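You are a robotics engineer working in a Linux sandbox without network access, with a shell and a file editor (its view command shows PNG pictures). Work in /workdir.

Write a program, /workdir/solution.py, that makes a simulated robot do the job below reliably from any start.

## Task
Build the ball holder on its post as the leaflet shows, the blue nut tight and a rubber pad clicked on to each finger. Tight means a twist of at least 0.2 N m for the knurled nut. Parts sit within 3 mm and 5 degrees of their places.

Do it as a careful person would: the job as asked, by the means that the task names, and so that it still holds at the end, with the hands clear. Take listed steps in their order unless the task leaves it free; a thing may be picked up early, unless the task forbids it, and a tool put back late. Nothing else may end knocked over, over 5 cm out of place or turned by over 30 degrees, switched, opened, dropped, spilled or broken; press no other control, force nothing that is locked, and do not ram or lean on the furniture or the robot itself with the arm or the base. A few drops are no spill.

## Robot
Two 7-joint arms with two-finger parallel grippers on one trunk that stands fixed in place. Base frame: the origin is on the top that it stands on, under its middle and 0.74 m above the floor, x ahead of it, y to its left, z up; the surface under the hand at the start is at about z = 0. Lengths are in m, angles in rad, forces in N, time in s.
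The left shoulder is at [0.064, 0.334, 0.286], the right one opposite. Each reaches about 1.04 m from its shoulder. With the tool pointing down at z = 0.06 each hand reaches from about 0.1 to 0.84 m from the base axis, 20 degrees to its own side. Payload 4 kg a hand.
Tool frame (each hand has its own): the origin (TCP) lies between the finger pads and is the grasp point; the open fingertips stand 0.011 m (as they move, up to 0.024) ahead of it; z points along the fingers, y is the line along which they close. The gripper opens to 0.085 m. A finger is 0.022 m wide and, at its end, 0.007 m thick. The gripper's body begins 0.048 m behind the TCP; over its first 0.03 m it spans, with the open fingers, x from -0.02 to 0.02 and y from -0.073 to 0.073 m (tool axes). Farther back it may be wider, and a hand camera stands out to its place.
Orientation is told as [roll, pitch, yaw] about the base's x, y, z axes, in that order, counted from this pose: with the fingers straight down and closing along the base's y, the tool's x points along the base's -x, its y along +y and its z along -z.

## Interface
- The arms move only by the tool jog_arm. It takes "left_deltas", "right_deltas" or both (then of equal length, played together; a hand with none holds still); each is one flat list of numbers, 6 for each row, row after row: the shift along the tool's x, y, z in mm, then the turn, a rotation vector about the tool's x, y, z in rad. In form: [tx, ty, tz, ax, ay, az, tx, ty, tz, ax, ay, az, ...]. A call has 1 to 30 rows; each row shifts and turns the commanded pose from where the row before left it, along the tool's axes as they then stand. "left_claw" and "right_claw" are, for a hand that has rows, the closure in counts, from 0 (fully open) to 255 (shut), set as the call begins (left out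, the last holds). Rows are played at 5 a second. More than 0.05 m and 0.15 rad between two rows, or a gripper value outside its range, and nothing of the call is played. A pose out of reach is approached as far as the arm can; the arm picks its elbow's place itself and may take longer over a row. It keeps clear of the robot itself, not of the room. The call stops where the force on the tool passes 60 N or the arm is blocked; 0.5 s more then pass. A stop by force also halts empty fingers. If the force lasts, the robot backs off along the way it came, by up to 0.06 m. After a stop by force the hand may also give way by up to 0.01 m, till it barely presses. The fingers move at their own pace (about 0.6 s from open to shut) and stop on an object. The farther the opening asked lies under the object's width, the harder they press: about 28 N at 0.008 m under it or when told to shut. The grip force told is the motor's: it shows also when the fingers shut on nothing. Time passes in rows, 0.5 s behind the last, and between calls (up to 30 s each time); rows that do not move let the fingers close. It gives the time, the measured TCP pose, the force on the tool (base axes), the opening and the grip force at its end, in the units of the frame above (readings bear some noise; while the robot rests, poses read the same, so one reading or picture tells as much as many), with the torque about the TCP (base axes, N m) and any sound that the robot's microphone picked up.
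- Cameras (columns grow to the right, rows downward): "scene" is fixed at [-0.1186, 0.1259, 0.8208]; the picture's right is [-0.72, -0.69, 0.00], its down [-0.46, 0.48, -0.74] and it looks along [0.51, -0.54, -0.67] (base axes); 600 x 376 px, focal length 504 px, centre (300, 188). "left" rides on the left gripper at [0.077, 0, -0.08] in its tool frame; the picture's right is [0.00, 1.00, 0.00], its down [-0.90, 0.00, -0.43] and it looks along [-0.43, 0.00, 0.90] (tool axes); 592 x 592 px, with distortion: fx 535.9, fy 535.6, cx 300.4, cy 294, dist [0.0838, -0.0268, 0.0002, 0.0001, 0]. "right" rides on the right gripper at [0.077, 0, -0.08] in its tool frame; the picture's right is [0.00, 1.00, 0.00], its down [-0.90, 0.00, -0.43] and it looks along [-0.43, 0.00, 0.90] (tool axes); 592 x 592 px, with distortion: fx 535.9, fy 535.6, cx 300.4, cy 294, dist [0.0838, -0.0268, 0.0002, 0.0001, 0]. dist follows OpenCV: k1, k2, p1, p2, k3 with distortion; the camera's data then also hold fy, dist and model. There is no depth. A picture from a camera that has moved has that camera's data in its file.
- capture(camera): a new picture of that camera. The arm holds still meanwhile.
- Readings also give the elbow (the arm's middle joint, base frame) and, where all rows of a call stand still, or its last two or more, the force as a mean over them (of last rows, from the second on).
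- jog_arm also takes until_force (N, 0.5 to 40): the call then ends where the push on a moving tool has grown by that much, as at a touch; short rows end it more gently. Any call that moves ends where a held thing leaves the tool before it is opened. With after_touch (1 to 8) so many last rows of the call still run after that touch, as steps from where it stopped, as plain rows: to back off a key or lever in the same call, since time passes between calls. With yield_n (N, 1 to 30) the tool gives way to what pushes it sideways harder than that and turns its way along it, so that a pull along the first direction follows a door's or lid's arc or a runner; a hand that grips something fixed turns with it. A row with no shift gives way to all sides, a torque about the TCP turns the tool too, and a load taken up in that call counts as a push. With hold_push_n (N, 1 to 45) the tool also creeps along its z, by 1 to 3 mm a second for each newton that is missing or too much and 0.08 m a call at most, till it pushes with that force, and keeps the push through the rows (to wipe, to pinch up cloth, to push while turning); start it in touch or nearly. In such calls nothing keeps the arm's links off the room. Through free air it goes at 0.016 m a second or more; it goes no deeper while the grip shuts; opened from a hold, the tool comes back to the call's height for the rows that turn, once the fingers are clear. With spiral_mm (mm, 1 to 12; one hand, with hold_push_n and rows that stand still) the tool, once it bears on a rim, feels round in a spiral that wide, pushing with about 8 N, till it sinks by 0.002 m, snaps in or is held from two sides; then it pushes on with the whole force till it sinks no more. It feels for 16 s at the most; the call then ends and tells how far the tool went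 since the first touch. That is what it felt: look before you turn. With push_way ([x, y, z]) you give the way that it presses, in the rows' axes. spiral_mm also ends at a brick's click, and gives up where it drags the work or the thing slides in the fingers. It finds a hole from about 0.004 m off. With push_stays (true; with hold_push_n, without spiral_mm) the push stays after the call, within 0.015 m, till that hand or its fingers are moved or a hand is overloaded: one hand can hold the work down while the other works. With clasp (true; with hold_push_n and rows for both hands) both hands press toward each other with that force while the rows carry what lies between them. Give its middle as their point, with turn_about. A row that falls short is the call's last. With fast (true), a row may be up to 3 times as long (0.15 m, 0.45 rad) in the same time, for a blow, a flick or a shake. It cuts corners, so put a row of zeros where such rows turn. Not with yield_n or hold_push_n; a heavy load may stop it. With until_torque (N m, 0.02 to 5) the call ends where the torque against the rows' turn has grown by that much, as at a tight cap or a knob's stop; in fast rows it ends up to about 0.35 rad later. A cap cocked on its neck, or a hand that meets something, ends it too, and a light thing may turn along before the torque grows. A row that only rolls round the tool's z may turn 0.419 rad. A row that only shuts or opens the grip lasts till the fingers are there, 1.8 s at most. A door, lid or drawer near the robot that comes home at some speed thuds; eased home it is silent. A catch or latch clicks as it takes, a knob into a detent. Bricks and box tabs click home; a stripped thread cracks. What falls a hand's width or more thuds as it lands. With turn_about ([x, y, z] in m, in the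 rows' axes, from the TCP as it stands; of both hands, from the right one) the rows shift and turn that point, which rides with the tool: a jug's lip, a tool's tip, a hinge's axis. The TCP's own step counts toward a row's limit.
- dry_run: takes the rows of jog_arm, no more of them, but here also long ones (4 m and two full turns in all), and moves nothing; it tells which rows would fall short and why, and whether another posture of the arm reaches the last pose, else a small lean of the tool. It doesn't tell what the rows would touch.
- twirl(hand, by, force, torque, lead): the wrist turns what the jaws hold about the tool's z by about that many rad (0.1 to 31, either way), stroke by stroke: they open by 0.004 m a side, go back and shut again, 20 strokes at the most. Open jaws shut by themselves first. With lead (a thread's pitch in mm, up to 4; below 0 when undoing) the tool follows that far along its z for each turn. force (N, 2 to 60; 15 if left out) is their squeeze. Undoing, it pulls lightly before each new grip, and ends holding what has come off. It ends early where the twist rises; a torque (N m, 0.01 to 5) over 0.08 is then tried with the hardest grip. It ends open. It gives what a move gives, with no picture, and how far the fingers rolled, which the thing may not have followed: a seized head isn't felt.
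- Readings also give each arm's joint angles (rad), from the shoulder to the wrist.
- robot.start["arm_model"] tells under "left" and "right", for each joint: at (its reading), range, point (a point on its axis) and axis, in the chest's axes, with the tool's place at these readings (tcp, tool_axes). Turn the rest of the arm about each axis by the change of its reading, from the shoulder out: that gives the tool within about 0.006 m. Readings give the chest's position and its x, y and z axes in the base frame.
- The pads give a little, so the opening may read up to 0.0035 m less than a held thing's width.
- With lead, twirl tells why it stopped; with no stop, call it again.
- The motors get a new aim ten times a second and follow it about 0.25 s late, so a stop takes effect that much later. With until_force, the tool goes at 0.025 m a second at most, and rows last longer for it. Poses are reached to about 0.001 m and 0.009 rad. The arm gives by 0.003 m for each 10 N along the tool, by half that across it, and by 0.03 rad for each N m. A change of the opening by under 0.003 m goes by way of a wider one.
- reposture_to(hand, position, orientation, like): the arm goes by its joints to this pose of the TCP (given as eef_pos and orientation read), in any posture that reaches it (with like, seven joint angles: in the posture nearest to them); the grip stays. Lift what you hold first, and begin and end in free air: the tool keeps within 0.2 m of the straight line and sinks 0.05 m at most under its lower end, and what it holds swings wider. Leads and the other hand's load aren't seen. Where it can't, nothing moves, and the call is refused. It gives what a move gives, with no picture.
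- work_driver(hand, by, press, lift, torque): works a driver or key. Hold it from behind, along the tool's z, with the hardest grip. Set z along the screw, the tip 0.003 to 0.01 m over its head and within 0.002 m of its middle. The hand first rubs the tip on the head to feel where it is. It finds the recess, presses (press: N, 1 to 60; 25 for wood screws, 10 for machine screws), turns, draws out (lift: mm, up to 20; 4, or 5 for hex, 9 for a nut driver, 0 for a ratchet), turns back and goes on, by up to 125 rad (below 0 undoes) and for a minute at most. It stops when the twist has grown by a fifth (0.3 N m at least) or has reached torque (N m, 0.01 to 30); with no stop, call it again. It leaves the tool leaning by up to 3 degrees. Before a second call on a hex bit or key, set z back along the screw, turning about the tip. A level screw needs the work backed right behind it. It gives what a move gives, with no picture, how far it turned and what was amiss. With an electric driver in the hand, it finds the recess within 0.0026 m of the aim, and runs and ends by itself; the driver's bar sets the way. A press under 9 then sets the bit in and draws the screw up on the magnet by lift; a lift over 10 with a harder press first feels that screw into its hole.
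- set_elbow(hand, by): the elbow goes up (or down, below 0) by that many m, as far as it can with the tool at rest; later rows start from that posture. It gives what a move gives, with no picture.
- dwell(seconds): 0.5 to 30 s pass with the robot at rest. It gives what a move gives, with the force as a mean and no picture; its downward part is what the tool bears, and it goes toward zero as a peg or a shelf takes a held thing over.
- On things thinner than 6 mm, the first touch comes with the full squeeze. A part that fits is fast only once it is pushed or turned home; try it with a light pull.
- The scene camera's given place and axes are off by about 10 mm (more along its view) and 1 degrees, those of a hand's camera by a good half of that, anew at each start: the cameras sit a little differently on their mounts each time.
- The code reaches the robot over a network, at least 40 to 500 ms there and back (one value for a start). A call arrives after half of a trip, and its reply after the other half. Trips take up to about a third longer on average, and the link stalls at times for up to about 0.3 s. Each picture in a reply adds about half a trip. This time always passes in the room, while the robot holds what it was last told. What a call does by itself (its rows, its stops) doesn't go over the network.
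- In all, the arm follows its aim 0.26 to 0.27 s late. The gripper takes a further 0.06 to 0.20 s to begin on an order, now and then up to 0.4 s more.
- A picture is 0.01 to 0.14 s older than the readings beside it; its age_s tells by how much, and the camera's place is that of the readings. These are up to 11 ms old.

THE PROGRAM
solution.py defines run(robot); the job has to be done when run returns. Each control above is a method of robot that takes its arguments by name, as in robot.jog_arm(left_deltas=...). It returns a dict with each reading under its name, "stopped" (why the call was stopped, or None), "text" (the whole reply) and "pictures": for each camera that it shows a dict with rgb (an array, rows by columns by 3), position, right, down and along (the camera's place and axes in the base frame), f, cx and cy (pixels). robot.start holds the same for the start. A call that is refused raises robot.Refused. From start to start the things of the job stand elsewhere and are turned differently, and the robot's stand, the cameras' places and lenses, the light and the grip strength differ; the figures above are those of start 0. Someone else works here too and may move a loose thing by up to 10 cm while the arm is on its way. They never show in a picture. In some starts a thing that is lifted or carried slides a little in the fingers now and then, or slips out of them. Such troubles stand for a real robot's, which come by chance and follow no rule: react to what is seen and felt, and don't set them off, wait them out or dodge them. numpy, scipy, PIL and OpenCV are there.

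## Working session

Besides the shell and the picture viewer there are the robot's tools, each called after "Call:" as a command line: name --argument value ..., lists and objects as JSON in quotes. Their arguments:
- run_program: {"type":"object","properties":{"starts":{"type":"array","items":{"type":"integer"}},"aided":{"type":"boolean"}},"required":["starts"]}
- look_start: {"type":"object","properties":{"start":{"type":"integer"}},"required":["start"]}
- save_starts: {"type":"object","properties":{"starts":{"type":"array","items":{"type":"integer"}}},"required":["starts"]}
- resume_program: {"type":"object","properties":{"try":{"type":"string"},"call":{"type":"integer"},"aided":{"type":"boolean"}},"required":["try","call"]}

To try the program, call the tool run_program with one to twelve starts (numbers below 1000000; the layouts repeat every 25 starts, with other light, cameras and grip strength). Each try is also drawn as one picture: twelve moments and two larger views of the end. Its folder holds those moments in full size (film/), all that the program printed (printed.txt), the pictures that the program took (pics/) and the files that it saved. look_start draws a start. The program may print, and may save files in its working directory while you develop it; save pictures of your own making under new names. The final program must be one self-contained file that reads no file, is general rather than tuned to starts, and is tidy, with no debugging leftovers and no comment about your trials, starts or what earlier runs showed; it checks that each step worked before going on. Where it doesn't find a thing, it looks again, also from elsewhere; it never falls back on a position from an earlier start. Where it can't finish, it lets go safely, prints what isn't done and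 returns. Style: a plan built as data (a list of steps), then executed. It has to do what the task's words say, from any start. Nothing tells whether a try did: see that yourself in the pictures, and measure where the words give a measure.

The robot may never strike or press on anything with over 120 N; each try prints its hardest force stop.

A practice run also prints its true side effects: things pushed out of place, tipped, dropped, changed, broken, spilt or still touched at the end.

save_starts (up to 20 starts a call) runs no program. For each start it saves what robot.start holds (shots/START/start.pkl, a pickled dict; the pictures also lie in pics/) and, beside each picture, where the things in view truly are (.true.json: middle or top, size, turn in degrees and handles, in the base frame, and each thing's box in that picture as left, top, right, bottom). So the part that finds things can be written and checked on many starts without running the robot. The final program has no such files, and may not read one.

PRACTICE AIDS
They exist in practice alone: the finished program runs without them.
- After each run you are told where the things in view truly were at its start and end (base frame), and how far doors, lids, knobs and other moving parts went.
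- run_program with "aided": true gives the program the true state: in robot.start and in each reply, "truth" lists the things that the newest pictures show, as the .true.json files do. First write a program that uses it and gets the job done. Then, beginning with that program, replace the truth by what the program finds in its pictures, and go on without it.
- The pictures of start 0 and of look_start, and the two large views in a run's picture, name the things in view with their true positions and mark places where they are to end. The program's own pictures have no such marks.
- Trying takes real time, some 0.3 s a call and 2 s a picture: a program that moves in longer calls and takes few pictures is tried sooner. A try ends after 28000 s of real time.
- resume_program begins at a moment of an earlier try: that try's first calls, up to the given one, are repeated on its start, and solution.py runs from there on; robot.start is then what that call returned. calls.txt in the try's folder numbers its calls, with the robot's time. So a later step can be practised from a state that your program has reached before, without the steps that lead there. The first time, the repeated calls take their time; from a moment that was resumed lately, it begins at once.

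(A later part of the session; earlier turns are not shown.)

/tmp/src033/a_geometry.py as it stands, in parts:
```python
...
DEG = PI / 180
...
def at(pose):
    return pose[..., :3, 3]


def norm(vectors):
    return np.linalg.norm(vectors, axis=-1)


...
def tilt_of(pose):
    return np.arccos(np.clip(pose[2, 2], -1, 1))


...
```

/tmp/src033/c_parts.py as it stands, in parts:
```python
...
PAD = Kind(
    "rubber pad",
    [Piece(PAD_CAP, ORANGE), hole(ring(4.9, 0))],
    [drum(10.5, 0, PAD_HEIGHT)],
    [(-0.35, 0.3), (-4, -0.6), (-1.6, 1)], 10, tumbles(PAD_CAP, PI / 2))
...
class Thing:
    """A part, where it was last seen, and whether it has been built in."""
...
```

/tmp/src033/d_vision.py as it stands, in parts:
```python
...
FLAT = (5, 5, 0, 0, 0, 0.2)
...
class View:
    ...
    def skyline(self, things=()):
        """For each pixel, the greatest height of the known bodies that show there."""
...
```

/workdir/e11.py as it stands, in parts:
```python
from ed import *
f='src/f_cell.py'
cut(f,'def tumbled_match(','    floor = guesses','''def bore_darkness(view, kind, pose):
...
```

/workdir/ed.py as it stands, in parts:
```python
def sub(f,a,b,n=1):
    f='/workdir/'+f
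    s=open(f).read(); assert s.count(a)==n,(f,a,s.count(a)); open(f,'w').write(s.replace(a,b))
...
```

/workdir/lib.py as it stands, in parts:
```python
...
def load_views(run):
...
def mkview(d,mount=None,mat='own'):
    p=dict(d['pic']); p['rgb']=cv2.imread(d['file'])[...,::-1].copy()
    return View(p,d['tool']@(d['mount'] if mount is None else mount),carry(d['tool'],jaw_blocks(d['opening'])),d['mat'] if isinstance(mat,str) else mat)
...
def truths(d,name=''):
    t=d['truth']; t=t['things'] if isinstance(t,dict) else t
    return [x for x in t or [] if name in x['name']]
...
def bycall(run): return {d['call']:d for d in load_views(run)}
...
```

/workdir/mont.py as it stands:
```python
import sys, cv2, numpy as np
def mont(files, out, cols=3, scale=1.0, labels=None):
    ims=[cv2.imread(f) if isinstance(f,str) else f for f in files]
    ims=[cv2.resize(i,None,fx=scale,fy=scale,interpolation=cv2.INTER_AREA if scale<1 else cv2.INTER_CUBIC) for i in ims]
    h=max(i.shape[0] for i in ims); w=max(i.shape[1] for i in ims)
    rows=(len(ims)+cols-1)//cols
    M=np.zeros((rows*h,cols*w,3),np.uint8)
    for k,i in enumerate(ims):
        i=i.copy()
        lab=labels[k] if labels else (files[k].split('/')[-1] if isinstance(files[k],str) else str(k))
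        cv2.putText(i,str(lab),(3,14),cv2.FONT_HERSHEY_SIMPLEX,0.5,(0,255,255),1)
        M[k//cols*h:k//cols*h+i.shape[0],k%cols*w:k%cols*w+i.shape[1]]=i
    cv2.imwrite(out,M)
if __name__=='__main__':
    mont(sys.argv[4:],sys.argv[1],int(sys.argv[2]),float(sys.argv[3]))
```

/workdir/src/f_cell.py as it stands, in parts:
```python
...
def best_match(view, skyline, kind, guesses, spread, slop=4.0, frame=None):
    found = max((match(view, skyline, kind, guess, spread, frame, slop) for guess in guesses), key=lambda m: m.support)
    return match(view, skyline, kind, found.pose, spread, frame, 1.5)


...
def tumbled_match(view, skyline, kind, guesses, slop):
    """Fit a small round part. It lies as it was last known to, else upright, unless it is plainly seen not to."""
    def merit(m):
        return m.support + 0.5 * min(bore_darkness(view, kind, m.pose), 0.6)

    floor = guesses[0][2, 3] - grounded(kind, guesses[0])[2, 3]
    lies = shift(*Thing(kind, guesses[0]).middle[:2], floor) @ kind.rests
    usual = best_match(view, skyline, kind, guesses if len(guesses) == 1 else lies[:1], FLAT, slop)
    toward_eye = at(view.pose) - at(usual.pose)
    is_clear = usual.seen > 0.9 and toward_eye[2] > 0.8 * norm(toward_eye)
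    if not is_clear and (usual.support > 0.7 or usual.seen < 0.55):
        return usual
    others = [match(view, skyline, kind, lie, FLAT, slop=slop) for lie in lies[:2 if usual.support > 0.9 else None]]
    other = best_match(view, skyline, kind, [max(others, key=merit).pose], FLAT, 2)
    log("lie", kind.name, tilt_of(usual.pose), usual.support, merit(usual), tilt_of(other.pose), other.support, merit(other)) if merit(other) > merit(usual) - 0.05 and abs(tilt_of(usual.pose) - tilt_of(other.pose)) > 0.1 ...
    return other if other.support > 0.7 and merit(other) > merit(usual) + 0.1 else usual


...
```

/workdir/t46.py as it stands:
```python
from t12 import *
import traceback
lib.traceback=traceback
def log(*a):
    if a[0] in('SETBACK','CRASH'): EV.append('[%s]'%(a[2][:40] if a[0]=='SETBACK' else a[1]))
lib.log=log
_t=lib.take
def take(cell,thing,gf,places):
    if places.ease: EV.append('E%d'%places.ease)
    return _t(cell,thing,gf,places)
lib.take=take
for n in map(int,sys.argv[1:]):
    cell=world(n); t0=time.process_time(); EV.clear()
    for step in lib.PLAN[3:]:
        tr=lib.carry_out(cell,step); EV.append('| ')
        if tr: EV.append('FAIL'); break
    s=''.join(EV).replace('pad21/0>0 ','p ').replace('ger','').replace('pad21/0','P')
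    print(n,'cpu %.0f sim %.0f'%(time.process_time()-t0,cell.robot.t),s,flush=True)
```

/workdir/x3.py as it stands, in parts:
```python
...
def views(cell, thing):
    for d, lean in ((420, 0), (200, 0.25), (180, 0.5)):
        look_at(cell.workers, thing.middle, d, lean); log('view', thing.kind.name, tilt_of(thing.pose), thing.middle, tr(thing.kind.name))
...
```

```bash
cd /workdir && cat > t60.py <<'EOF'
from lib import *
for run,calls in (('034_start121',(282,288,305,308)),('034_start100',(166,170,184,188)),('034_start106',(337,))):
    D=bycall(run)
    for c in calls:
        d=D[min(D,key=lambda k:abs(k-c))]; v=mkview(d)
        post=[p for n,p,f in d['things'] if n=='post'][0]
        for n,p,f in d['things']:
            if n==PAD.name and norm(at(p)[:2]-at(post)[:2])<70:
                t=time.time(); m=tumbled_match(v,v.skyline(),PAD,p[None],3); u=best_match(v,v.skyline(),PAD,p[None],FLAT,3)
                print(run,c,'usual %.2f'%u.support,'->%.2f seen %.2f tilt %.0f'%(m.support,m.seen,tilt_of(m.pose)/DEG),Thing(PAD,m.pose).middle,round(time.time()-t,2))
EOF
python t60.py; timeout 500 python t46.py 0 2>&1 | tail -5
```

```text
034_start121 288 usual 0.36 ->0.36 seen 1.00 tilt 0 [188.1   55.22  13.  ] 0.3
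034_start121 308 usual 0.50 ->0.50 seen 1.00 tilt 0 [188.06  56.35  13.  ] 0.28
034_start100 170 usual 0.33 ->0.71 seen 1.00 tilt 90 [ 301.6  -439.88   18.4 ] 0.26
034_start100 188 usual 0.31 ->0.71 seen 1.00 tilt 90 [ 301.5  -440.11   18.4 ] 0.29
034_start106 337 usual 1.00 ->1.00 seen 1.00 tilt 0 [ 303.35 -125.68   13.  ] 0.11
0 cpu 116 sim 602 r:20/6r:20/2r:Pr:pad21/15| r:hub58/45r:hub58/0>0 | r:20/18>82 r:20/9>85 r:20/38>69 r:20/24>77 r:10/1>0 r:20/23>78 r:10/1>0 r:20/20r:20/24>77 | r:isc45/0>0 | r:nut27/0>0 tw tw tw | | r:p r:p r:p r:p r:pad21/14r:p r:pad21/29r:p | | 
```

```bash
cd /workdir && sed -n 1,130p src/c_parts.py; sed -n 60,80p lib.py; cat dev.py | sed -n 1,70p
```

```text
# ---------------------------------------------------------------- the parts

# A piece is a convex body, the rim of a face or the rim of a hole. Its cue is the
# mix of red, green and blue that rises outward across its edge.
BODY, FACE, HOLE = range(3)
Piece = namedtuple("Piece", "points cue role", defaults=(BODY,))
# A solid is a box or an upright drum in its own frame, to be kept clear of.
Solid = namedtuple("Solid", "pose half radius")
# Tones are the ranges of green, blue and brightness, counted from the mat's.
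Kind = namedtuple("Kind", "name pieces solids tones height rests")

DARK, BRIGHT, GREY = (0.33, 0.33, 0.33), (-0.7, 0.3, -0.6), (-1.5, 3, -1.5)
ORANGE, BLUE = (-1, 0, 1), (0, 1, -1)


def slab(x0, x1, y0, y1, z0, z1, frame=np.eye(4)):
    middle = shift((x0 + x1) / 2, (y0 + y1) / 2, (z0 + z1) / 2)
    return Solid(frame @ middle, np.array([x1 - x0, y1 - y0, z1 - z0]) / 2, 0)


def drum(radius, z0, z1, frame=np.eye(4)):
    return Solid(frame @ shift(0, 0, (z0 + z1) / 2), np.array([0, 0, (z1 - z0) / 2]), radius)


def hole(points):
    return Piece(points, DARK, HOLE)


def tumbles(points, *tilts):
    """The rest poses of a round part: upright, on its head, and at these tilts toward twelve sides."""
    yaw, tilt = np.c_[[0, 0], [0, PI], grid(angles(12), tilts)]
    poses = rz(yaw) @ ry(tilt) @ shift(0, 0, -points[:, 2].max() / 2)
    return raised(poses, -carry(poses, points)[..., 2].min(-1))


COLLAR_TOP, HEX_TOP, STUD_TOP = 34.0, 58.0, 90.0
POST = Kind(
    "post",
    [Piece(np.vstack([block(-49.5, 49.5, -49.5, 49.5, 0, 8), block(-50, 50, -50, 50, 0.5, 7.5)]), GREY),
     Piece(lathe((16, 8), (16, COLLAR_TOP)), None), Piece(lathe((8, COLLAR_TOP), (8, HEX_TOP)), None),
     Piece(lathe((4.2, HEX_TOP), (4.2, STUD_TOP)), None)],
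    [slab(-50, 50, -50, 50, 0, 8.3), drum(16, 0, COLLAR_TOP), drum(7.5, 0, HEX_TOP), drum(4, 0, STUD_TOP)]
    + [drum(4.5, 0, 12, shift(*screw)) for screw in rect(-42, 42, -42, 42, 0)],
    [(-0.5, -0.07), (0.02, 0.6), (-1.8, 0.3)], 8, rz(np.arange(-2, 3) * 0.15))

HUB_HEIGHT = 26.0
SOCKETS = rz(angles(6)) @ shift(20.5, 0, HUB_HEIGHT)
HUB = Kind(
    "hub",
    [Piece(lathe((28, 0), (29, 1), (29, 25), (28, HUB_HEIGHT)), GREY), hole(ring(7.75, HUB_HEIGHT, 6, PI / 6))]
    + [hole(carry(socket, rect(-4.88, 4.88, -5.38, 5.38, 0))) for socket in SOCKETS],
    [drum(29, 0, HUB_HEIGHT)],
    [(-0.4, -0.06), (-0.3, 0.25), (-0.7, 0.35)], 20, rz(angles(24)[:4]))

STAND_HEIGHT = 22.0
STAND_HOLES = shift(-20, np.array([-46, 0, 46]), STAND_HEIGHT)
STAND = Kind(
    "finger stand",
    [Piece(block(-35, 35, -68, 68, 0, STAND_HEIGHT), GREY)]
    + [hole(carry(place, rect(-5.2, 5.2, -5.8, 5.8, 0))) for place in STAND_HOLES],
    [slab(-35, 35, -68, 68, 0, STAND_HEIGHT)],
    [(-0.4, -0.06), (-0.45, 0.15), (0.1, 2)], 18, rz(angles(36)))

# A holder finger's origin is where its tenon meets its heel, with x toward its knob.
TENON_LENGTH, HEEL_HEIGHT = 19.1, 6.85
PEG, PEG_LENGTH = shift(60, 0, 45.1), 9.05
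SPINDLE = shift(12, 0, 4.6) @ ry(56.6 * DEG)
SPINDLE_PROFILE = list(zip((3.3, 4.8, 5.45, 6.5, 7.95, 9.15, 9.95, 10.37, 10.2, 9.68, 8.55, 7.55, 7),
                           (0, 6, 12, 18, 23, 28, 32, 36, 40, 44, 48, 52, 56)))
BELLY, TENON = SPINDLE @ shift(0, 0, 37), shift(0, 0, -9)
BELLY_RADIUS, BELLY_WIDTH = 10.6, 20.6
# Until the disc clamps it, a finger leans outward in its socket.
SAG = shift(0.2, 0, 0.4) @ ry(1.8 * DEG)
FINGER = Kind(
    "holder finger",
    [Piece(points, DARK) for points in (
        np.vstack([block(-4.68, 4.68, -5.2, 5.2, 1.9 - TENON_LENGTH, HEEL_HEIGHT),
                   rect(-3.05, 3.05, -3.5, 3.5, -TENON_LENGTH)]),
        block(0, 14.7, -4.8, 4.8, 0, HEEL_HEIGHT),
        carry(PEG, lathe((4.95, -17.75), (8.36, -12.7), (8.36, -0.5), (7.85, 0))),
        carry(PEG, lathe((3.9, 0), (3.9, PEG_LENGTH - 1.5), (2.8, PEG_LENGTH))),
        carry(SPINDLE, lathe(*SPINDLE_PROFILE[:3])), carry(SPINDLE, lathe(*SPINDLE_PROFILE[2:4])),
        carry(SPINDLE, lathe(*SPINDLE_PROFILE[3:])))],
    [slab(-4.6, 4.6, -5.1, 5.1, -TENON_LENGTH, HEEL_HEIGHT), slab(0, 14.7, -4.8, 4.8, 0, HEEL_HEIGHT),
     drum(5.5, 4, 16, SPINDLE), drum(10, 20, 52, SPINDLE), drum(8.3, -16, 0, PEG), drum(3.9, 0, PEG_LENGTH, PEG)],
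    [(-0.5, -0.04), (-0.4, 0.2), (-4, -0.6)], 10,
    (rz(angles(24))[:, None] @ shift(0, 0, 10) @ ry(PI / 2) @ rz(angles(6) + PI / 2) @ shift(0, 0, -26)
     @ inv(SPINDLE)).reshape(-1, 4, 4))

# Cross-sections of a finger: frames with z along its tenon, spindle, knob and peg, and the radii there.
FINGER_SECTIONS = np.vstack([shift(0, 0, [-17, -12, -7, -2, 4]), SPINDLE @ shift(0, 0, np.arange(8, 50, 8)),
                             PEG @ shift(0, 0, [-8, -2, 3, 7])])
FINGER_RADII = np.array([5.5] * 5 + [5, 6.1, 8.2, 10, 10.2, 8.5] + [8.3, 8.3, 3.9, 3.9])

DISC_HEIGHT, DISC_SEAT = 8.0, 67.7
DISC = Kind(
    "clamp disc",
    [Piece(lathe((23, 0), (23, DISC_HEIGHT)), None), Piece(ring(23, DISC_HEIGHT), BRIGHT, FACE),
     hole(ring(5.2, DISC_HEIGHT))],
    [drum(23, 0, DISC_HEIGHT)],
    [(-0.4, -0.05), (-0.35, 0.2), (-0.4, 1)], 7, rz(np.zeros(1)))

NUT_HEIGHT, NUT_SEAT = 15.0, DISC_SEAT + DISC_HEIGHT
NUT_HEAD, NUT_BOSS = lathe((13.6, 6), (13.6, NUT_HEIGHT)), lathe((7, 0), (7, 6))
NUT = Kind(
    "knurled nut",
    [Piece(NUT_HEAD, BLUE), Piece(NUT_BOSS, BLUE), hole(ring(4.35, NUT_HEIGHT)), hole(ring(4.35, 0))],
    [drum(13.5, 0, NUT_HEIGHT)],
    [(-0.9, -0.1), (0.35, 3), (-1.6, 1)], 12, tumbles(np.vstack([NUT_HEAD, NUT_BOSS]), PI / 2, 42.3 * DEG))

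PAD_HEIGHT = 17.4
PAD_CAP = lathe((9.7, 0), (10.4, 1), (10.4, 11), (10, 13), (8.95, 15), (6.3, 16.5), (3, PAD_HEIGHT))
PAD = Kind(
    "rubber pad",
    [Piece(PAD_CAP, ORANGE), hole(ring(4.9, 0))],
    [drum(10.5, 0, PAD_HEIGHT)],
    [(-0.35, 0.3), (-4, -0.6), (-1.6, 1)], 10, tumbles(PAD_CAP, PI / 2))

# The leaflet leans back from its foot, which lies along its y axis.
LEAFLET_FACE = ry(27 * DEG)
LEAFLET = Kind(
    "leaflet", [Piece(carry(LEAFLET_FACE, block(0, 3, -210, 210, 0, 298)), GREY)],
    [slab(0, 160, -218, 218, 0, 308, ry(25 * DEG))], STAND.tones, 0, None)

# The workplace around the post: back wall, side wall, bins and the next station.
SURROUNDINGS = [slab(450, 600, -900, 1400, 0, 1200), slab(-500, 600, -800, -585, 0, 1200),
                slab(207, 450, 250, 700, 0, 130), slab(-300, 450, 450, 1000, 0, 90), slab(270, 450, 600, 1100, 0, 280)]
ANY_LEAFLET = [slab(215, 450, -330, 290, 0, 275), slab(150, 215, -330, 290, 0, 130)]
    t=d['truth']; t=t['things'] if isinstance(t,dict) else t
    return [x for x in t or [] if name in x['name']]
def ferr(d,pose):
    c=carry(pose,[[31.85,0,17.5]])[0]; T=min(truths(d,'holder finger'),key=lambda t:norm(np.array(t['centre'])*1000-c))
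    return np.r_[c-np.array(T['centre'])*1000,wrapped(yaw_of(pose)-T['yaw']*DEG)/DEG,tilt_of(pose)/DEG-T['tilt']]
def heldview(d,size=480):
    v=mkview(d); k=KINDS[d['load']]
    return over(v,[(k,d['tool']@d['hold'])],size/592,im=bgr(v,0.55))
def bycall(run): return {d['call']:d for d in load_views(run)}
def load_state(path):
    g=globals(); src=open('/workdir/dev.py').read()
    exec('DEV={}\ndef restore'+src.split('def restore')[1].split('class Proxy')[0],g)
    return g['restore'](type('R',(),dict(start={},Refused=Exception))(),path)[0]
def set_things(cell,d): cell.things=[Thing(KINDS.get(k,LEAFLET),p,f) for k,p,f in d['things']]


# ---- dev only
import os, time, pickle, traceback
np.set_printoptions(precision=2, suppress=True, linewidth=200)
DEV = dict(calls=0, clock=0, views=[], last=None, t0=time.time())
def _fmt(a):
    if isinstance(a, (float, np.floating)): return '%.2f' % a
    if isinstance(a, (tuple, list)): return '(' + ', '.join(map(_fmt, a)) + ')'
    return str(a)
def log(*a):
    with open('log.txt', 'a') as f: f.write('[%d %.0f] ' % (DEV['calls'], DEV['clock']) + ' '.join(map(_fmt, a)) + '\n')
def record(hand, view):
    r = DEV['last']; p = {k: v for k, v in r['pictures'][hand.side].items() if k != 'rgb'}
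    with open('views.pkl', 'ab') as f:
        pickle.dump(dict(call=DEV['calls'], side=hand.side, pic=p, tool=hand.tool, mount=hand.mount, opening=hand.opening, mat=hand.mat,
                         truth=r.get('truth'), hold=hand.hold if hand.load else None, load=hand.load.kind.name if hand.load else None,
                         things=[(t.kind.name, t.pose, t.is_fitted) for t in hand.cell.things]), f)
def err(thing):
    t = DEV.get('truth') or []; t = t['things'] if isinstance(t, dict) else t
    pose = thing.pose; name = thing.kind.name
    c = carry(pose, [[31.85, 0, 17.5] if thing.kind is FINGER else [0, 0, points_of(thing.kind)[:, 2].max() / 2]])[0]
    t = [x for x in t if name in x['name'] and 'centre' in x]
    if not t: return 'E-'
    T = min(t, key=lambda x: norm(np.array(x['centre']) * 1000 - c))
    return 'E%s' % np.round(np.r_[c - np.array(T['centre']) * 1000, wrapped(yaw_of(pose) - T['yaw'] * DEG) / DEG if thing.kind in (FINGER, HUB) else 0, tilt_of(pose) / DEG - T['tilt']], 1)
def snapshot(cell, name):
    for_hand = lambda h: dict(mount=h.mount, rest=h.rest, mat=h.mat, load=h.load and cell.things.index(h.load), hold=h.hold, held_width=h.held_width, grips=getattr(h, 'grips', None) and tuple(h.grips))
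    state = dict(things=[dict(t.__dict__, kind=t.kind.name) for t in cell.things], hands=[for_hand(h) for h in cell.hands],
                 active=cell.hands.index(cell.active), workers=[cell.hands.index(h) for h in cell.workers], calls=DEV['calls'], name=name,
                 readings={k: v for k, v in cell.readings.items() if k != 'pictures'})
    pickle.dump(state, open('state_%d.pkl' % DEV['calls'], 'wb')); log('== snapshot', name)
def restore(robot, path):
    state = pickle.load(open(path, 'rb')); own = robot.start
    robot.start = pickle.load(open('/workdir/shots/0/start.pkl', 'rb')); cell = Cell(robot)
    cell.readings = own if 'left_eef_pos' in own else state['readings']
    for d in state['things']:
        t = Thing(None, None); t.__dict__.update(d); t.kind = KINDS.get(d['kind'], LEAFLET); cell.things.append(t)
    for h, d in zip(cell.hands, state['hands']):
        h.__dict__.update(d); h.load = None if d['load'] is None else cell.things[d['load']]
        if d.get('grips'): h.grips = Grips(*d['grips'])
    cell.active = cell.hands[state['active']]; cell.workers = [cell.hands[i] for i in state['workers']]; DEV['calls'] = state['calls']
    return cell, state['name']
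class Proxy:
    def __init__(s, r): s._r = r; s.start = r.start; s.Refused = r.Refused
    def __getattr__(s, name):
        f = getattr(s._r, name)
        def call(**k):
            DEV['calls'] += 1
            try: r = f(**k)
            except s.Refused as e:
                q = DEV['last'] and DEV['last'].get(k.get('hand', 'left') + '_joint angles')
                log('REFUSED', name, k.get('hand'), np.array(k.get('like', 0)), 'from', q, e); DEV['calls'] -= 1; raise
            DEV['last'] = r; DEV['truth'] = r.get('truth') or DEV.get('truth'); DEV['clock'] = r.get('clock', DEV['clock'])
            with open('trace.txt', 'a') as o:
                h = k.get('hand') or k.get('camera') or ('left' if 'left_deltas' in k else 'right')
                kk = {a: (np.reshape(b, (-1, 6)).sum(0).round(2).tolist() + [len(b) // 6] if a.endswith('deltas') else np.round(b, 3).tolist() if isinstance(b, list) else b) for a, b in k.items() if a not in ('like', 'hand')}
                o.write('[%d %.1f] %s %s' % (DEV['calls'], DEV['clock'], name, kk))
                if h + '_eef_pos' in r:
                    o.write(' -> %s w%.1f F%s M%s' % (np.array(r[h + '_eef_pos']) * 1000, r[h + '_width'] * 1000, r.get(h + '_mean force', r[h + '_wrist_force']), r[h + '_moment']))
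                    if 'like' in k: o.write(' dq%.2f' % np.abs(np.array(k['like']) - r[h + '_joint angles']).max())
                    o.write(' ' + ' | '.join(l for l in r['text'].split('\n') if l and not l.startswith(('left_', 'right_', 'chest', 'clock', 'truth')))[:400])
                o.write('\n')
            return r
        return call
_run = run
def run(robot):
    c0 = time.process_time()
    try: _run(Proxy(robot))
    except Exception:
```

```bash
cd /workdir && cat > t61.py <<'EOF'
from lib import *
seen={}
for f in sorted(glob.glob('runs/0[23]*_start*/views.pkl')):
    run=f.split('/')[1]
    try: V=load_views(run)
    except Exception: continue
    for d in V:
        if not d.get('truth') or d['load']: continue
        for t in truths(d,'rubber pad'):
            if 'centre' in t and t['tilt']>20 and t['centre'][2]<0.03:
                seen.setdefault((run,round(t['tilt']),round(t['centre'][2]*1000)),d['call'])
print([(k[0],k[1],k[2],v) for k,v in seen.items()])
EOF
python t61.py
```

```text
[('021_start1', 86, 10, 80), ('022_start1', 90, 10, 160), ('023_start1', 86, 10, 81), ('023_start1', 180, 9, 126), ('024_start1', 90, 10, 80), ('024_start1', 180, 9, 125), ('028_start22', 26, 12, 654), ('033_start103', 90, 10, 564), ('034_start100', 105, 18, 150), ('034_start103', 90, 10, 163), ('034_start106', 90, 10, 242), ('034_start121', 90, 10, 140), ('034_start121', 105, 18, 276)]
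```

```bash
cd /workdir && sed -n 95,214p src/d_vision.py
```

```text
    for number, corners, sides, run in loops:
        stations = np.arange(spacing / 2, run[-1], spacing)
        side = sides[np.searchsorted(run, stations) - 1]
        points.append(np.stack([np.interp(stations, run, c) for c in corners.T], 1))
        normals.append(np.c_[side[:, 1], -side[:, 0]] / norm(side)[:, None])
        pieces.append(np.full(len(stations), number))
    points, normals, pieces = (np.concatenate(a) for a in (points, normals, pieces))
    beside = view.pixels(carry(seen_as, points)) + 2 * normals
    keep = np.array([piece.role != BODY for piece in kind.pieces])[pieces] | (sample(bodies, beside[None])[0] == 0)
    return points[keep], normals[keep], pieces[keep]


def find_edges(view, pixels, normals, cues, is_hole, reach):
    """How far along each normal the edge lies, and whether there is one."""
    steps = np.arange(-reach - 2.5, reach + 2.6, 0.5)
    lines = pixels[:, None] + steps[:, None] * normals[:, None]
    aside = (normals[:, ::-1] * [1, -1])[:, None]

    colours = sum(sample(view.rgb, lines + k * aside) for k in (-1, 0, 1)) / 3
    strength, contrast = gaussian_filter1d(([np.log(colours + 6), colours] * cues[:, None]).sum(-1), 1.6, order=1) * 2
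    strength[:, :5] = strength[:, -5:] = 0
    best = (strength * np.exp(-0.5 * (steps / reach) ** 2)).argmax(1)
    peaks = (strength >= np.roll(strength, 1, 1)) & (strength > np.roll(strength, -1, 1))
    peaks &= strength > 0.35 * strength.max(1, keepdims=True)
    best = np.clip(np.where(is_hole, len(steps) - 1 - peaks[:, ::-1].argmax(1), best), 4, len(steps) - 5)
    rows = np.arange(len(pixels))
    found = strength[rows, best] > 0.025
    for _ in range(3):
        best = best + contrast[rows[:, None], best[:, None] + [-1, 0, 1]].argmax(1) - 1
    before, peak, after = contrast[rows[:, None], best[:, None] + [-1, 0, 1]].T
    found &= (peak >= before) & (peak >= after)
    return steps[best] + 0.25 * (before - after) / np.minimum(before - 2 * peak + after, -1e-6), found


def fit_outlines(sights, spread, reaches):
    """The numbers, expected within spread of 0, that lay each sight's outline on its edges.

    A sight is a view, its skyline, a kind, and a function from the numbers to
    the part's pose in the camera's frame.
    """
    probes = np.diag(np.asarray(spread, float))[np.flatnonzero(spread)]
    numbers, support, seen = np.zeros(len(probes)), 0.0, 0.0
    for reach in reaches:
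        misses, slopes, total, in_view = [], [], 0, 0
        for view, skyline, kind, place in sights:
            poses = np.array([place((numbers + 0.01 * d) @ probes) for d in np.eye(len(probes) + 1)[:, 1:]])
            points, normals, pieces = outline(view, kind, poses[0])
            if not len(points):
                continue
            pixels = view.pixels(carry(poses, points))
            heights = carry(view.pose @ poses[0], points)[:, 2]
            shown = view.holds(pixels[0], 6) & (sample(skyline, pixels[:1])[0] < heights + 1.5)
            total, in_view = total + len(points), in_view + shown.sum()
            if shown.any():
                pixels, normals, owners = pixels[:, shown], normals[shown], [kind.pieces[n] for n in pieces[shown]]
                offsets, found = find_edges(view, pixels[0], normals, np.array([p.cue for p in owners]),
                                            np.array([p.role == HOLE for p in owners]), reach)
                misses.append(offsets[found])
                slopes.append(((pixels[1:] - pixels[0]) * normals).sum(2).T[found] / 0.01)
        if sum(map(len, misses)) < 8:
            return numbers @ probes, 0.0, in_view / max(total, 1)
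        misses, slopes, step = np.concatenate(misses), np.concatenate(slopes), np.zeros(len(probes))
        for softness in np.linspace(1, 0.25, 7) * reach:
            weighted = slopes.T / (1 + ((misses - slopes @ step) / softness) ** 2) * min(1, 6 / reach ** 2)
            step = np.linalg.solve(weighted @ slopes + np.eye(len(probes)), weighted @ misses - numbers)
        numbers = numbers + step
        support, seen = (np.abs(misses - slopes @ step) < 1.2).sum() / in_view, in_view / total
    return numbers @ probes, support, seen


def match(view, skyline, kind, pose, spread, frame=None, slop=3.0):
    """Fit a part from a pose that is within slop of the true one; spread is given in frame."""
    frame = shift(*Thing(kind, pose).middle) if frame is None else frame
    to_camera, in_frame = inv(view.pose) @ frame, inv(frame) @ pose
    reach = max(4.0, slop * view.focal[0] / apart(view.pose, frame))
    reaches = np.round(np.r_[reach, np.geomspace(reach, 2.5, 4), 2.5] * 2) / 2
    step, support, seen = fit_outlines([(view, skyline, kind, lambda s: to_camera @ nudge(s) @ in_frame)],
                                       spread, reaches)
    return Match(frame @ nudge(step) @ in_frame, support, seen)


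@lru_cache(None)
def templates(name, cell):
    """For each rest pose of a kind, its shape from above: positive inside, negative around."""
    kind = KINDS[name]
    size = int(norm(carry(kind.rests, points_of(kind))[..., :2]).max() / cell) + 6
    shapes = []
    for rest in kind.rests:
        inside = np.zeros((2 * size + 1, 2 * size + 1), np.float32)
        for piece in (kind.pieces[number] for number in shown_pieces(kind, rest[2, :3])):
            paint(inside, carry(rest, piece.points)[:, :2] / cell + size, 0.001 if piece.role == HOLE else 1)
        gap = cv2.distanceTransform((inside == 0).astype(np.uint8), cv2.DIST_L2, 3)
        around = ((gap > 1.5) & (gap < 4.5)).astype(np.float32)
        shapes.append((inside / inside.sum() - around / around.sum()) / 2)
    return shapes


def spot(view, skyline, kind, centre, span, least=0.45):
    """Places near centre that look like that kind: for each, the likeliest poses, best first."""
    cell = np.ptp(points_of(kind)[:, 0]).clip(45, 100) / 25
    axis = np.arange(-span, span, cell)
    x, y = np.meshgrid(centre[0] + axis, centre[1] + axis)
    pixels = view.project(np.dstack([x, y, np.full(x.shape, kind.height)]))
    chart = sample(view.likeness(kind) * (skyline < kind.height + 1), pixels)
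    if (chart > 0).sum() < 20:
        return []
    scores = np.array([cv2.filter2D(chart, -1, shape, borderType=cv2.BORDER_CONSTANT)
                       for shape in templates(kind.name, cell)])
    best, x, y, scores = scores.max(0).ravel(), x.ravel(), y.ravel(), scores.reshape(len(scores), -1)
    radius, places = np.ptp(points_of(kind)[:, 0]) * 0.45, []
    while best.max() > least and len(places) < 10:
        near = np.flatnonzero((np.hypot(x - x[best.argmax()], y - y[best.argmax()]) < radius) & (best > 0))
        peaks = near[scores[:, near].argmax(1)]
        ranked = np.argsort(-scores[np.arange(len(scores)), peaks])[:6]
        places.append([shift(x[peaks[n]], y[peaks[n]], 0) @ kind.rests[n] for n in ranked])
        best[near] = 0
    return places


KINDS = {kind.name: kind for kind in (POST, HUB, STAND, FINGER, DISC, NUT, PAD)}
```

```bash
cd /workdir && grep -n "^FLAT" src/*.py; cat > /tmp/e1.py <<'EOF'
from ed import *
sub('src/f_cell.py', """    other = best_match(view, skyline, kind, [max(others, key=merit).pose], FLAT, 2)
""", """    other = best_match(view, skyline, kind, [max(others, key=merit).pose], FLAT, 2)
    if max(usual.support, other.support) < 0.7:
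        other = best_match(view, skyline, kind, [other.pose], (5, 5, 0, 0.15, 0.15, 0.15), 3)
""")
EOF
PYTHONPATH=. python /tmp/e1.py; python t60.py
```

```text
src/d_vision.py:7:FLAT = (5, 5, 0, 0, 0, 0.2)
034_start121 288 usual 0.36 ->0.85 seen 1.00 tilt 79 [190.32  56.9   18.4 ] 0.31
034_start121 308 usual 0.50 ->0.88 seen 1.00 tilt 107 [187.9   59.69  18.4 ] 0.31
034_start100 170 usual 0.33 ->0.71 seen 1.00 tilt 90 [ 301.6  -439.88   18.4 ] 0.26
034_start100 188 usual 0.31 ->0.71 seen 1.00 tilt 90 [ 301.5  -440.11   18.4 ] 0.25
034_start106 337 usual 1.00 ->1.00 seen 1.00 tilt 0 [ 303.35 -125.68   13.  ] 0.1
```

```bash
cd /workdir && cat > /tmp/e1.py <<'EOF'
from ed import *
sub('src/f_cell.py', """    if max(usual.support, other.support) < 0.7:
""", """    if max(usual.support, other.support) < 0.7 and tilt_of(other.pose) > 0.5:
""")
EOF
PYTHONPATH=. python /tmp/e1.py; python t60.py; python build.py dev; rm -rf /tmp/src035; cp -r src /tmp/src035; df -h /workdir | tail -1
```

```text
034_start121 288 usual 0.36 ->0.85 seen 1.00 tilt 79 [190.32  56.9   18.4 ] 0.23
034_start121 308 usual 0.50 ->0.88 seen 1.00 tilt 107 [187.9   59.69  18.4 ] 0.27
034_start100 170 usual 0.33 ->0.71 seen 1.00 tilt 90 [ 301.6  -439.88   18.4 ] 0.25
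034_start100 188 usual 0.31 ->0.71 seen 1.00 tilt 90 [ 301.5  -440.11   18.4 ] 0.23
034_start106 337 usual 1.00 ->1.00 seen 1.00 tilt 0 [ 303.35 -125.68   13.  ] 0.1
2162 lines
/dev/vda        252G  5.9G   76G   8% /
```

Call:
run_program --starts '[171,178,172,160,162,164,166,168]' --aided true

```text
start 171: the program ran to its end; ended at 1235 s after 639 calls; force stops 0; side effects: none; picture: runs/035_start171/film.png
truly, at the start (base frame, m): holder hub middle [0.397, 0.194, 0.013], turned -146.0 degrees; holder finger middle [0.412, 0.102, 0.009], turned 175.0 degrees; holder finger middle [0.149, 0.142, 0.01], turned 163.0 degrees; holder finger middle [0.3, 0.063, 0.01], turned -79.0 degrees; holder finger middle [0.114, -0.076, 0.009], turned -111.0 degrees; holder finger middle [0.373, -0.193, 0.01], turned 109.0 degrees; holder finger middle [0.206, -0.107, 0.009], turned 51.0 degrees; clamp disc middle [0.023, 0.145, 0.004], turned 111.0 degrees; knurled nut middle [0.214, -0.291, 0.008], turned -100.0 degrees; rubber pad middle [0.091, 0.011, 0.009], turned -156.0 degrees; rubber pad middle [0.148, 0.225, 0.009], turned -138.0 degrees; rubber pad middle [0.372, 0.006, 0.009], turned 35.0 degrees; rubber pad middle [0.14, -0.23, 0.009], turned -61.0 degrees; rubber pad middle [0.385, -0.238, 0.009], turned -43.0 degrees; rubber pad middle [0.375, -0.057, 0.009], turned 166.0 degrees; leaflet middle [0.554, -0.007, 0.133], turned -91.0 degrees
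truly, at the end (base frame, m): holder finger middle [0.412, 0.102, 0.009], turned 175.0 degrees; holder finger middle [0.149, 0.142, 0.01], turned 163.0 degrees; holder finger middle [0.308, 0.383, 0.009], turned -102.0 degrees; holder finger middle [0.114, -0.076, 0.009], turned -111.0 degrees; holder finger middle [0.373, -0.193, 0.01], turned 109.0 degrees; holder finger middle [0.182, -0.161, 0.009], turned 33.0 degrees; clamp disc middle [0.023, 0.145, 0.004], turned 111.0 degrees; knurled nut middle [0.214, -0.291, 0.008], turned -100.0 degrees; rubber pad middle [0.336, -0.101, 0.009], turned -120.0 degrees; rubber pad middle [0.148, 0.225, 0.009], turned -138.0 degrees; rubber pad middle [0.372, 0.006, 0.009], turned 35.0 degrees; rubber pad middle [0.14, -0.23, 0.009], turned -61.0 degrees; rubber pad middle [0.385, -0.238, 0.009], turned -43.0 degrees; rubber pad middle [0.375, -0.057, 0.009], turned 166.0 degrees; air coupling middle [0.27, 0.52, 0.024], turned -90.0 degrees; test gauge middle [0.27, 0.57, 0.026], turned -90.0 degrees
Stopped, as no hub is to be found. Not done: put the hub on the post; put the six fingers in the hub; put the disc on the fingers' heels; screw the nut tight; see that the fingers are clamped in their places; click a pad on to each finger; take the hands away.
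t 1235.3 cpu 461 calls 639

start 178: the program ran to its end; ended at 1615 s after 729 calls; force stops 0; side effects: none; picture: runs/035_start178/film.png
truly, at the start (base frame, m): holder hub middle [0.123, -0.054, 0.013], turned 10.0 degrees; holder finger middle [0.297, 0.382, 0.009], turned -106.0 degrees; holder finger middle [0.384, 0.019, 0.011], turned -11.0 degrees; holder finger middle [0.478, 0.017, 0.01], turned 163.0 degrees; holder finger middle [0.174, -0.194, 0.01], turned 2.0 degrees; holder finger middle [0.229, 0.043, 0.009], turned -59.0 degrees; holder finger middle [0.331, -0.225, 0.01], turned 155.0 degrees; knurled nut middle [0.182, 0.145, 0.008], turned 119.0 degrees; rubber pad middle [0.323, 0.13, 0.009], turned -88.0 degrees; rubber pad middle [0.232, 0.221, 0.009], turned 88.0 degrees; rubber pad middle [0.573, 0.219, 0.009], turned 10.0 degrees; rubber pad middle [0.256, -0.076, 0.009], turned -150.0 degrees; rubber pad middle [0.516, -0.247, 0.009], turned 147.0 degrees; finger stand middle [0.39, 0.235, 0.011], turned -90.0 degrees; leaflet middle [0.654, -0.05, 0.133], turned -92.0 degrees; finger stand middle [0.399, -0.225, 0.011], turned -97.0 degrees
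truly, at the end (base frame, m): holder hub middle [0.315, 0.02, 0.047], turned 28.0 degrees; holder finger middle [0.317, 0.072, 0.078], turned 88.0 degrees; holder finger middle [0.269, -0.005, 0.078], turned -152.0 degrees; holder finger middle [0.314, -0.032, 0.078], turned -91.0 degrees; holder finger middle [0.271, 0.048, 0.078], turned 147.0 degrees; holder finger middle [0.359, -0.008, 0.079], turned -31.0 degrees; holder finger middle [0.361, 0.045, 0.078], turned 29.0 degrees; clamp disc middle [0.315, 0.019, 0.072], turned -17.0 degrees; knurled nut middle [0.315, 0.02, 0.083], turned -19.0 degrees; rubber pad middle [0.385, 0.058, 0.114], turned -70.0 degrees; rubber pad middle [0.318, 0.1, 0.114], turned 88.0 degrees; rubber pad middle [0.248, 0.063, 0.114], turned 129.0 degrees; rubber pad middle [0.244, -0.018, 0.114], turned -84.0 degrees; rubber pad middle [0.313, -0.06, 0.114], turned -151.0 degrees; rubber pad middle [0.383, -0.022, 0.115], turned -177.0 degrees; air coupling middle [0.37, 0.52, 0.024], turned -90.0 degrees
The ball holder is built.
t 1614.5 cpu 237 calls 727

start 172: the program ran to its end; ended at 1568 s after 648 calls; force stops 0; side effects: none; picture: runs/035_start172/film.png
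truly, at the start (base frame, m): holder hub middle [0.235, 0.403, 0.013], turned 167.0 degrees; holder finger middle [0.399, 0.039, 0.011], turned 54.0 degrees; holder finger middle [0.373, 0.227, 0.009], turned 117.0 degrees; holder finger middle [0.365, -0.336, 0.01], turned -46.0 degrees; holder finger middle [0.501, 0.018, 0.009], turned -89.0 degrees; holder finger middle [0.488, -0.106, 0.009], turned -67.0 degrees; clamp disc middle [0.28, -0.161, 0.004], turned 172.0 degrees; knurled nut middle [0.154, 0.05, 0.008], turned -122.0 degrees; rubber pad middle [0.202, -0.005, 0.009], turned -99.0 degrees; rubber pad middle [0.225, 0.112, 0.009], turned 26.0 degrees; rubber pad middle [0.121, 0.107, 0.009], turned -173.0 degrees; rubber pad middle [0.488, -0.307, 0.009], turned -1.0 degrees; rubber pad middle [0.286, -0.349, 0.009], turned -172.0 degrees; finger stand middle [0.432, 0.254, 0.011], turned -111.0 degrees; parts bin middle [0.64, 0.345, 0.063], turned -88.0 degrees; finger stand middle [0.39, -0.195, 0.011], turned -90.0 degrees
truly, at the end (base frame, m): holder hub middle [0.315, 0.02, 0.047], turned 149.0 degrees; holder finger middle [0.269, -0.005, 0.079], turned -151.0 degrees; holder finger middle [0.361, 0.045, 0.078], turned 29.0 degrees; holder finger middle [0.36, -0.007, 0.078], turned -30.0 degrees; holder finger middle [0.27, 0.047, 0.078], turned 148.0 degrees; holder finger middle [0.316, 0.072, 0.078], turned 89.0 degrees; holder finger middle [0.314, -0.032, 0.078], turned -91.0 degrees; clamp disc middle [0.315, 0.02, 0.072], turned -149.0 degrees; knurled nut middle [0.315, 0.02, 0.083], turned -92.0 degrees; rubber pad middle [0.245, -0.019, 0.115], turned -104.0 degrees; rubber pad middle [0.247, 0.062, 0.114], turned -3.0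 degrees; rubber pad middle [0.313, -0.06, 0.114], turned -144.0 degrees; rubber pad middle [0.384, -0.021, 0.114], turned 32.0 degrees; rubber pad middle [0.385, 0.059, 0.114], turned -117.0 degrees; sight tube middle [0.288, 0.529, 0.038], turned 180.0 degrees; air coupling middle [0.37, 0.52, 0.024], turned -90.0 degrees
The ball holder is built.
t 1568.1 cpu 244 calls 647

start 160: the program ran to its end; ended at 1328 s after 674 calls; force stops 0; side effects: none; picture: runs/035_start160/film.png
truly, at the start (base frame, m): holder hub middle [0.431, -0.524, 0.013], turned 173.0 degrees; holder finger middle [0.408, -0.397, 0.009], turned -42.0 degrees; holder finger middle [0.415, -0.099, 0.01], turned -67.0 degrees; holder finger middle [0.319, -0.395, 0.01], turned -145.0 degrees; holder finger middle [0.17, -0.552, 0.009], turned -39.0 degrees; holder finger middle [0.302, -0.692, 0.009], turned -60.0 degrees; clamp disc middle [0.216, -0.407, 0.004], turned -71.0 degrees; knurled nut middle [0.505, -0.539, 0.008], turned 13.0 degrees; rubber pad middle [0.529, -0.324, 0.009], turned -1.0 degrees; rubber pad middle [0.468, -0.186, 0.009], turned -99.0 degrees; rubber pad middle [0.176, -0.291, 0.009], turned -35.0 degrees; rubber pad middle [0.264, -0.608, 0.009], turned 53.0 degrees; rubber pad middle [0.497, -0.584, 0.009], turned 72.0 degrees; rubber pad middle [0.393, -0.59, 0.009], turned -125.0 degrees; leaflet middle [0.655, -0.468, 0.133], turned -91.0 degrees; finger stand middle [0.39, -0.265, 0.011], turned -90.0 degrees
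truly, at the end (base frame, m): holder hub middle [0.315, -0.48, 0.047], turned 150.0 degrees; holder finger middle [0.315, -0.532, 0.078], turned -90.0 degrees; holder finger middle [0.359, -0.507, 0.079], turned -31.0 degrees; holder finger middle [0.27, -0.454, 0.078], turned 149.0 degrees; holder finger middle [0.36, -0.455, 0.078], turned 29.0 degrees; holder finger middle [0.269, -0.506, 0.078], turned -150.0 degrees; holder finger middle [0.315, -0.428, 0.078], turned 89.0 degrees; clamp disc middle [0.315, -0.481, 0.072], turned -36.0 degrees; knurled nut middle [0.315, -0.48, 0.083], turned 9.0 degrees; rubber pad middle [0.315, -0.4, 0.115], turned -27.0 degrees; rubber pad middle [0.245, -0.52, 0.114], turned -160.0 degrees; rubber pad middle [0.246, -0.439, 0.114], turned -65.0 degrees; rubber pad middle [0.383, -0.521, 0.115], turned 109.0 degrees; rubber pad middle [0.385, -0.441, 0.114], turned 113.0 degrees; rubber pad middle [0.315, -0.56, 0.114], turned -131.0 degrees; relief valve middle [0.37, 0.12, 0.027], turned -90.0 degrees
The ball holder is built.
t 1327.5 cpu 177 calls 674

start 162: the program ran to its end; ended at 1420 s after 597 calls; force stops 0; side effects: none; picture: runs/035_start162/film.png
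truly, at the start (base frame, m): holder hub middle [0.448, 0.105, 0.013], turned 151.0 degrees; holder finger middle [0.401, 0.41, 0.01], turned -170.0 degrees; holder finger middle [0.31, 0.149, 0.01], turned 105.0 degrees; holder finger middle [0.476, 0.286, 0.01], turned 110.0 degrees; holder finger middle [0.173, 0.085, 0.009], turned 83.0 degrees; holder finger middle [0.209, -0.075, 0.009], turned -129.0 degrees; holder finger middle [0.498, -0.154, 0.009], turned -37.0 degrees; clamp disc middle [0.269, -0.339, 0.004], turned 131.0 degrees; knurled nut middle [0.284, -0.175, 0.008], turned 39.0 degrees; rubber pad middle [0.213, 0.17, 0.009], turned -113.0 degrees; rubber pad middle [0.305, 0.293, 0.009], turned 18.0 degrees; rubber pad middle [0.202, 0.214, 0.009], turned 59.0 degrees; rubber pad middle [0.443, 0.033, 0.009], turned -138.0 degrees; rubber pad middle [0.277, -0.075, 0.009], turned -171.0 degrees; rubber pad middle [0.347, -0.331, 0.009], turned 169.0 degrees; leaflet middle [0.649, 0.02, 0.133], turned -90.0 degrees
truly, at the end (base frame, m): holder hub middle [0.315, 0.02, 0.047], turned 149.0 degrees; holder finger middle [0.36, 0.045, 0.078], turned 29.0 degrees; holder finger middle [0.359, -0.007, 0.078], turned -31.0 degrees; holder finger middle [0.27, 0.047, 0.079], turned 149.0 degrees; holder finger middle [0.315, -0.032, 0.078], turned -90.0 degrees; holder finger middle [0.269, -0.006, 0.078], turned -151.0 degrees; holder finger middle [0.316, 0.072, 0.078], turned 89.0 degrees; clamp disc middle [0.315, 0.02, 0.072], turned 150.0 degrees; knurled nut middle [0.315, 0.02, 0.083], turned 43.0 degrees; rubber pad middle [0.317, 0.1, 0.114], turned -120.0 degrees; rubber pad middle [0.247, 0.061, 0.115], turned 9.0 degrees; rubber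 pad middle [0.385, 0.059, 0.114], turned 25.0 degrees; rubber pad middle [0.383, -0.022, 0.115], turned -134.0 degrees; rubber pad middle [0.315, -0.06, 0.114], turned -135.0 degrees; rubber pad middle [0.244, -0.019, 0.114], turned -112.0 degrees; sight tube middle [0.288, 0.529, 0.038], turned 180.0 degrees
The ball holder is built.
t 1419.7 cpu 146 calls 597

start 164: the program ran to its end; ended at 1768 s after 745 calls; force stops 0; side effects: none; picture: runs/035_start164/film.png
truly, at the start (base frame, m): holder hub middle [0.398, -0.369, 0.013], turned -124.0 degrees; holder finger middle [0.461, -0.259, 0.009], turned 100.0 degrees; holder finger middle [0.302, -0.135, 0.01], turned 36.0 degrees; holder finger middle [0.153, -0.457, 0.01], turned 9.0 degrees; holder finger middle [0.218, -0.353, 0.009], turned -143.0 degrees; holder finger middle [0.455, -0.676, 0.009], turned 110.0 degrees; holder finger middle [0.398, -0.559, 0.009], turned 60.0 degrees; clamp disc middle [0.461, -0.828, 0.004], turned 104.0 degrees; knurled nut middle [0.305, -0.68, 0.008], turned 136.0 degrees; rubber pad middle [0.472, -0.429, 0.009], turned -147.0 degrees; rubber pad middle [0.214, -0.249, 0.009], turned 41.0 degrees; rubber pad middle [0.254, -0.566, 0.009], turned -78.0 degrees; rubber pad middle [0.095, -0.568, 0.009], turned -161.0 degrees; rubber pad middle [0.332, -0.571, 0.009], turned -63.0 degrees; rubber pad middle [0.266, -0.87, 0.009], turned -80.0 degrees; test gauge middle [0.37, 0.07, 0.026], turned -90.0 degrees
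truly, at the end (base frame, m): holder hub middle [0.315, -0.48, 0.047], turned -151.0 degrees; holder finger middle [0.359, -0.507, 0.078], turned -32.0 degrees; holder finger middle [0.27, -0.453, 0.079], turned 149.0 degrees; holder finger middle [0.361, -0.455, 0.078], turned 28.0 degrees; holder finger middle [0.314, -0.532, 0.078], turned -91.0 degrees; holder finger middle [0.27, -0.506, 0.078], turned -150.0 degrees; holder finger middle [0.317, -0.428, 0.078], turned 88.0 degrees; clamp disc middle [0.315, -0.48, 0.072], turned 118.0 degrees; knurled nut middle [0.315, -0.48, 0.083], turned 67.0 degrees; rubber pad middle [0.383, -0.522, 0.114], turned -144.0 degrees; rubber pad middle [0.247, -0.439, 0.115], turned -28.0 degrees; rubber pad middle [0.385, -0.443, 0.114], turned -17.0 degrees; rubber pad middle [0.318, -0.4, 0.114], turned -104.0 degrees; rubber pad middle [0.314, -0.56, 0.114], turned -41.0 degrees; rubber pad middle [0.246, -0.52, 0.115], turned -51.0 degrees; relief valve middle [0.37, 0.12, 0.027], turned -90.0 degrees
The ball holder is built.
t 1767.7 cpu 210 calls 744

start 166: the program ran to its end; ended at 1766 s after 835 calls; force stops 0; side effects: none; picture: runs/035_start166/film.png
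truly, at the start (base frame, m): holder hub middle [0.073, -0.137, 0.013], turned -95.0 degrees; holder finger middle [0.375, -0.204, 0.01], turned -170.0 degrees; holder finger middle [0.399, 0.059, 0.01], turned 131.0 degrees; holder finger middle [0.332, -0.295, 0.01], turned 124.0 degrees; holder finger middle [0.145, -0.228, 0.009], turned -6.0 degrees; holder finger middle [0.244, -0.201, 0.009], turned 44.0 degrees; clamp disc middle [0.054, -0.243, 0.004], turned 7.0 degrees; knurled nut middle [0.345, -0.119, 0.008], turned -51.0 degrees; rubber pad middle [0.126, 0.202, 0.009], turned 121.0 degrees; rubber pad middle [0.264, 0.316, 0.009], turned 98.0 degrees; rubber pad middle [0.091, 0.002, 0.009], turned -70.0 degrees; rubber pad middle [0.439, -0.393, 0.009], turned 168.0 degrees; rubber pad middle [0.102, -0.046, 0.009], turned 62.0 degrees; leaflet middle [0.558, -0.087, 0.133], turned -88.0 degrees; finger stand middle [0.276, -0.29, 0.011], turned -93.0 degrees; parts bin middle [0.54, 0.245, 0.063], turned -88.0 degrees
truly, at the end (base frame, m): holder hub middle [0.215, -0.08, 0.047], turned -30.0 degrees; holder finger middle [0.214, -0.133, 0.078], turned -91.0 degrees; holder finger middle [0.17, -0.106, 0.078], turned -151.0 degrees; holder finger middle [0.17, -0.054, 0.078], turned 150.0 degrees; holder finger middle [0.216, -0.028, 0.078], turned 88.0 degrees; holder finger middle [0.26, -0.107, 0.078], turned -30.0 degrees; holder finger middle [0.26, -0.055, 0.079], turned 30.0 degrees; clamp disc middle [0.215, -0.08, 0.072], turned 30.0 degrees; knurled nut middle [0.215, -0.08, 0.083], turned -70.0 degrees; rubber pad middle [0.214, -0.161, 0.114], turned -14.0 degrees; rubber pad middle [0.285, -0.041, 0.115], turned 60.0 degrees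; rubber pad middle [0.145, -0.119, 0.115], turned 96.0 degrees; rubber pad middle [0.146, -0.04, 0.115], turned -137.0 degrees; rubber pad middle [0.284, -0.121, 0.114], turned -112.0 degrees; rubber pad middle [0.217, 0.0, 0.114], turned 92.0 degrees; air coupling middle [0.27, 0.42, 0.024], turned -90.0 degrees
The ball holder is built.
t 1765.7 cpu 257 calls 832

start 168: the program ran to its end; ended at 1992 s after 646 calls; force stops 0; side effects: none; picture: runs/035_start168/film.png
truly, at the start (base frame, m): holder hub middle [0.367, 0.23, 0.013], turned 106.0 degrees; holder finger middle [0.123, 0.029, 0.009], turned 38.0 degrees; holder finger middle [0.281, 0.137, 0.01], turned -96.0 degrees; holder finger middle [0.239, 0.022, 0.01], turned 7.0 degrees; holder finger middle [0.432, -0.111, 0.009], turned 105.0 degrees; holder finger middle [0.16, -0.107, 0.009], turned -57.0 degrees; holder finger middle [0.443, -0.34, 0.009], turned -161.0 degrees; clamp disc middle [0.045, -0.158, 0.004], turned 179.0 degrees; knurled nut middle [0.181, -0.206, 0.008], turned -43.0 degrees; rubber pad middle [0.359, -0.069, 0.009], turned -34.0 degrees; rubber pad middle [0.358, -0.137, 0.009], turned -137.0 degrees; rubber pad middle [0.273, -0.062, 0.009], turned 115.0 degrees; rubber pad middle [0.188, -0.307, 0.009], turned -45.0 degrees; rubber pad middle [0.261, -0.295, 0.009], turned 48.0 degrees; parts bin middle [0.59, 0.195, 0.063], turned -88.0 degrees; finger stand middle [0.34, 0.085, 0.011], turned -90.0 degrees
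truly, at the end (base frame, m): holder hub middle [0.265, -0.13, 0.047], turned 32.0 degrees; holder finger middle [0.267, -0.183, 0.077], turned -88.0 degrees; holder finger middle [0.22, -0.158, 0.078], turned -148.0 degrees; holder finger middle [0.31, -0.102, 0.078], turned 32.0 degrees; holder finger middle [0.311, -0.156, 0.078], turned -28.0 degrees; clamp disc middle [0.045, -0.158, 0.004], turned 179.0 degrees; knurled nut middle [0.264, -0.368, 0.008], turned -28.0 degrees; rubber pad middle [0.291, 0.249, 0.009], turned 53.0 degrees; rubber pad middle [0.325, -0.281, 0.009], turned 167.0 degrees; rubber pad middle [0.188, -0.307, 0.009], turned -45.0 degrees; rubber pad middle [0.261, -0.295, 0.009], turned 48.0 degrees; parts bin middle [0.592, 0.365, 0.063], turned -92.0 degrees
Stopped, as no way to reach it. Not done: put the six fingers in the hub; put the disc on the fingers' heels; screw the nut tight; see that the fingers are clamped in their places; click a pad on to each finger; take the hands away.
t 1992.0 cpu 973 calls 645
```

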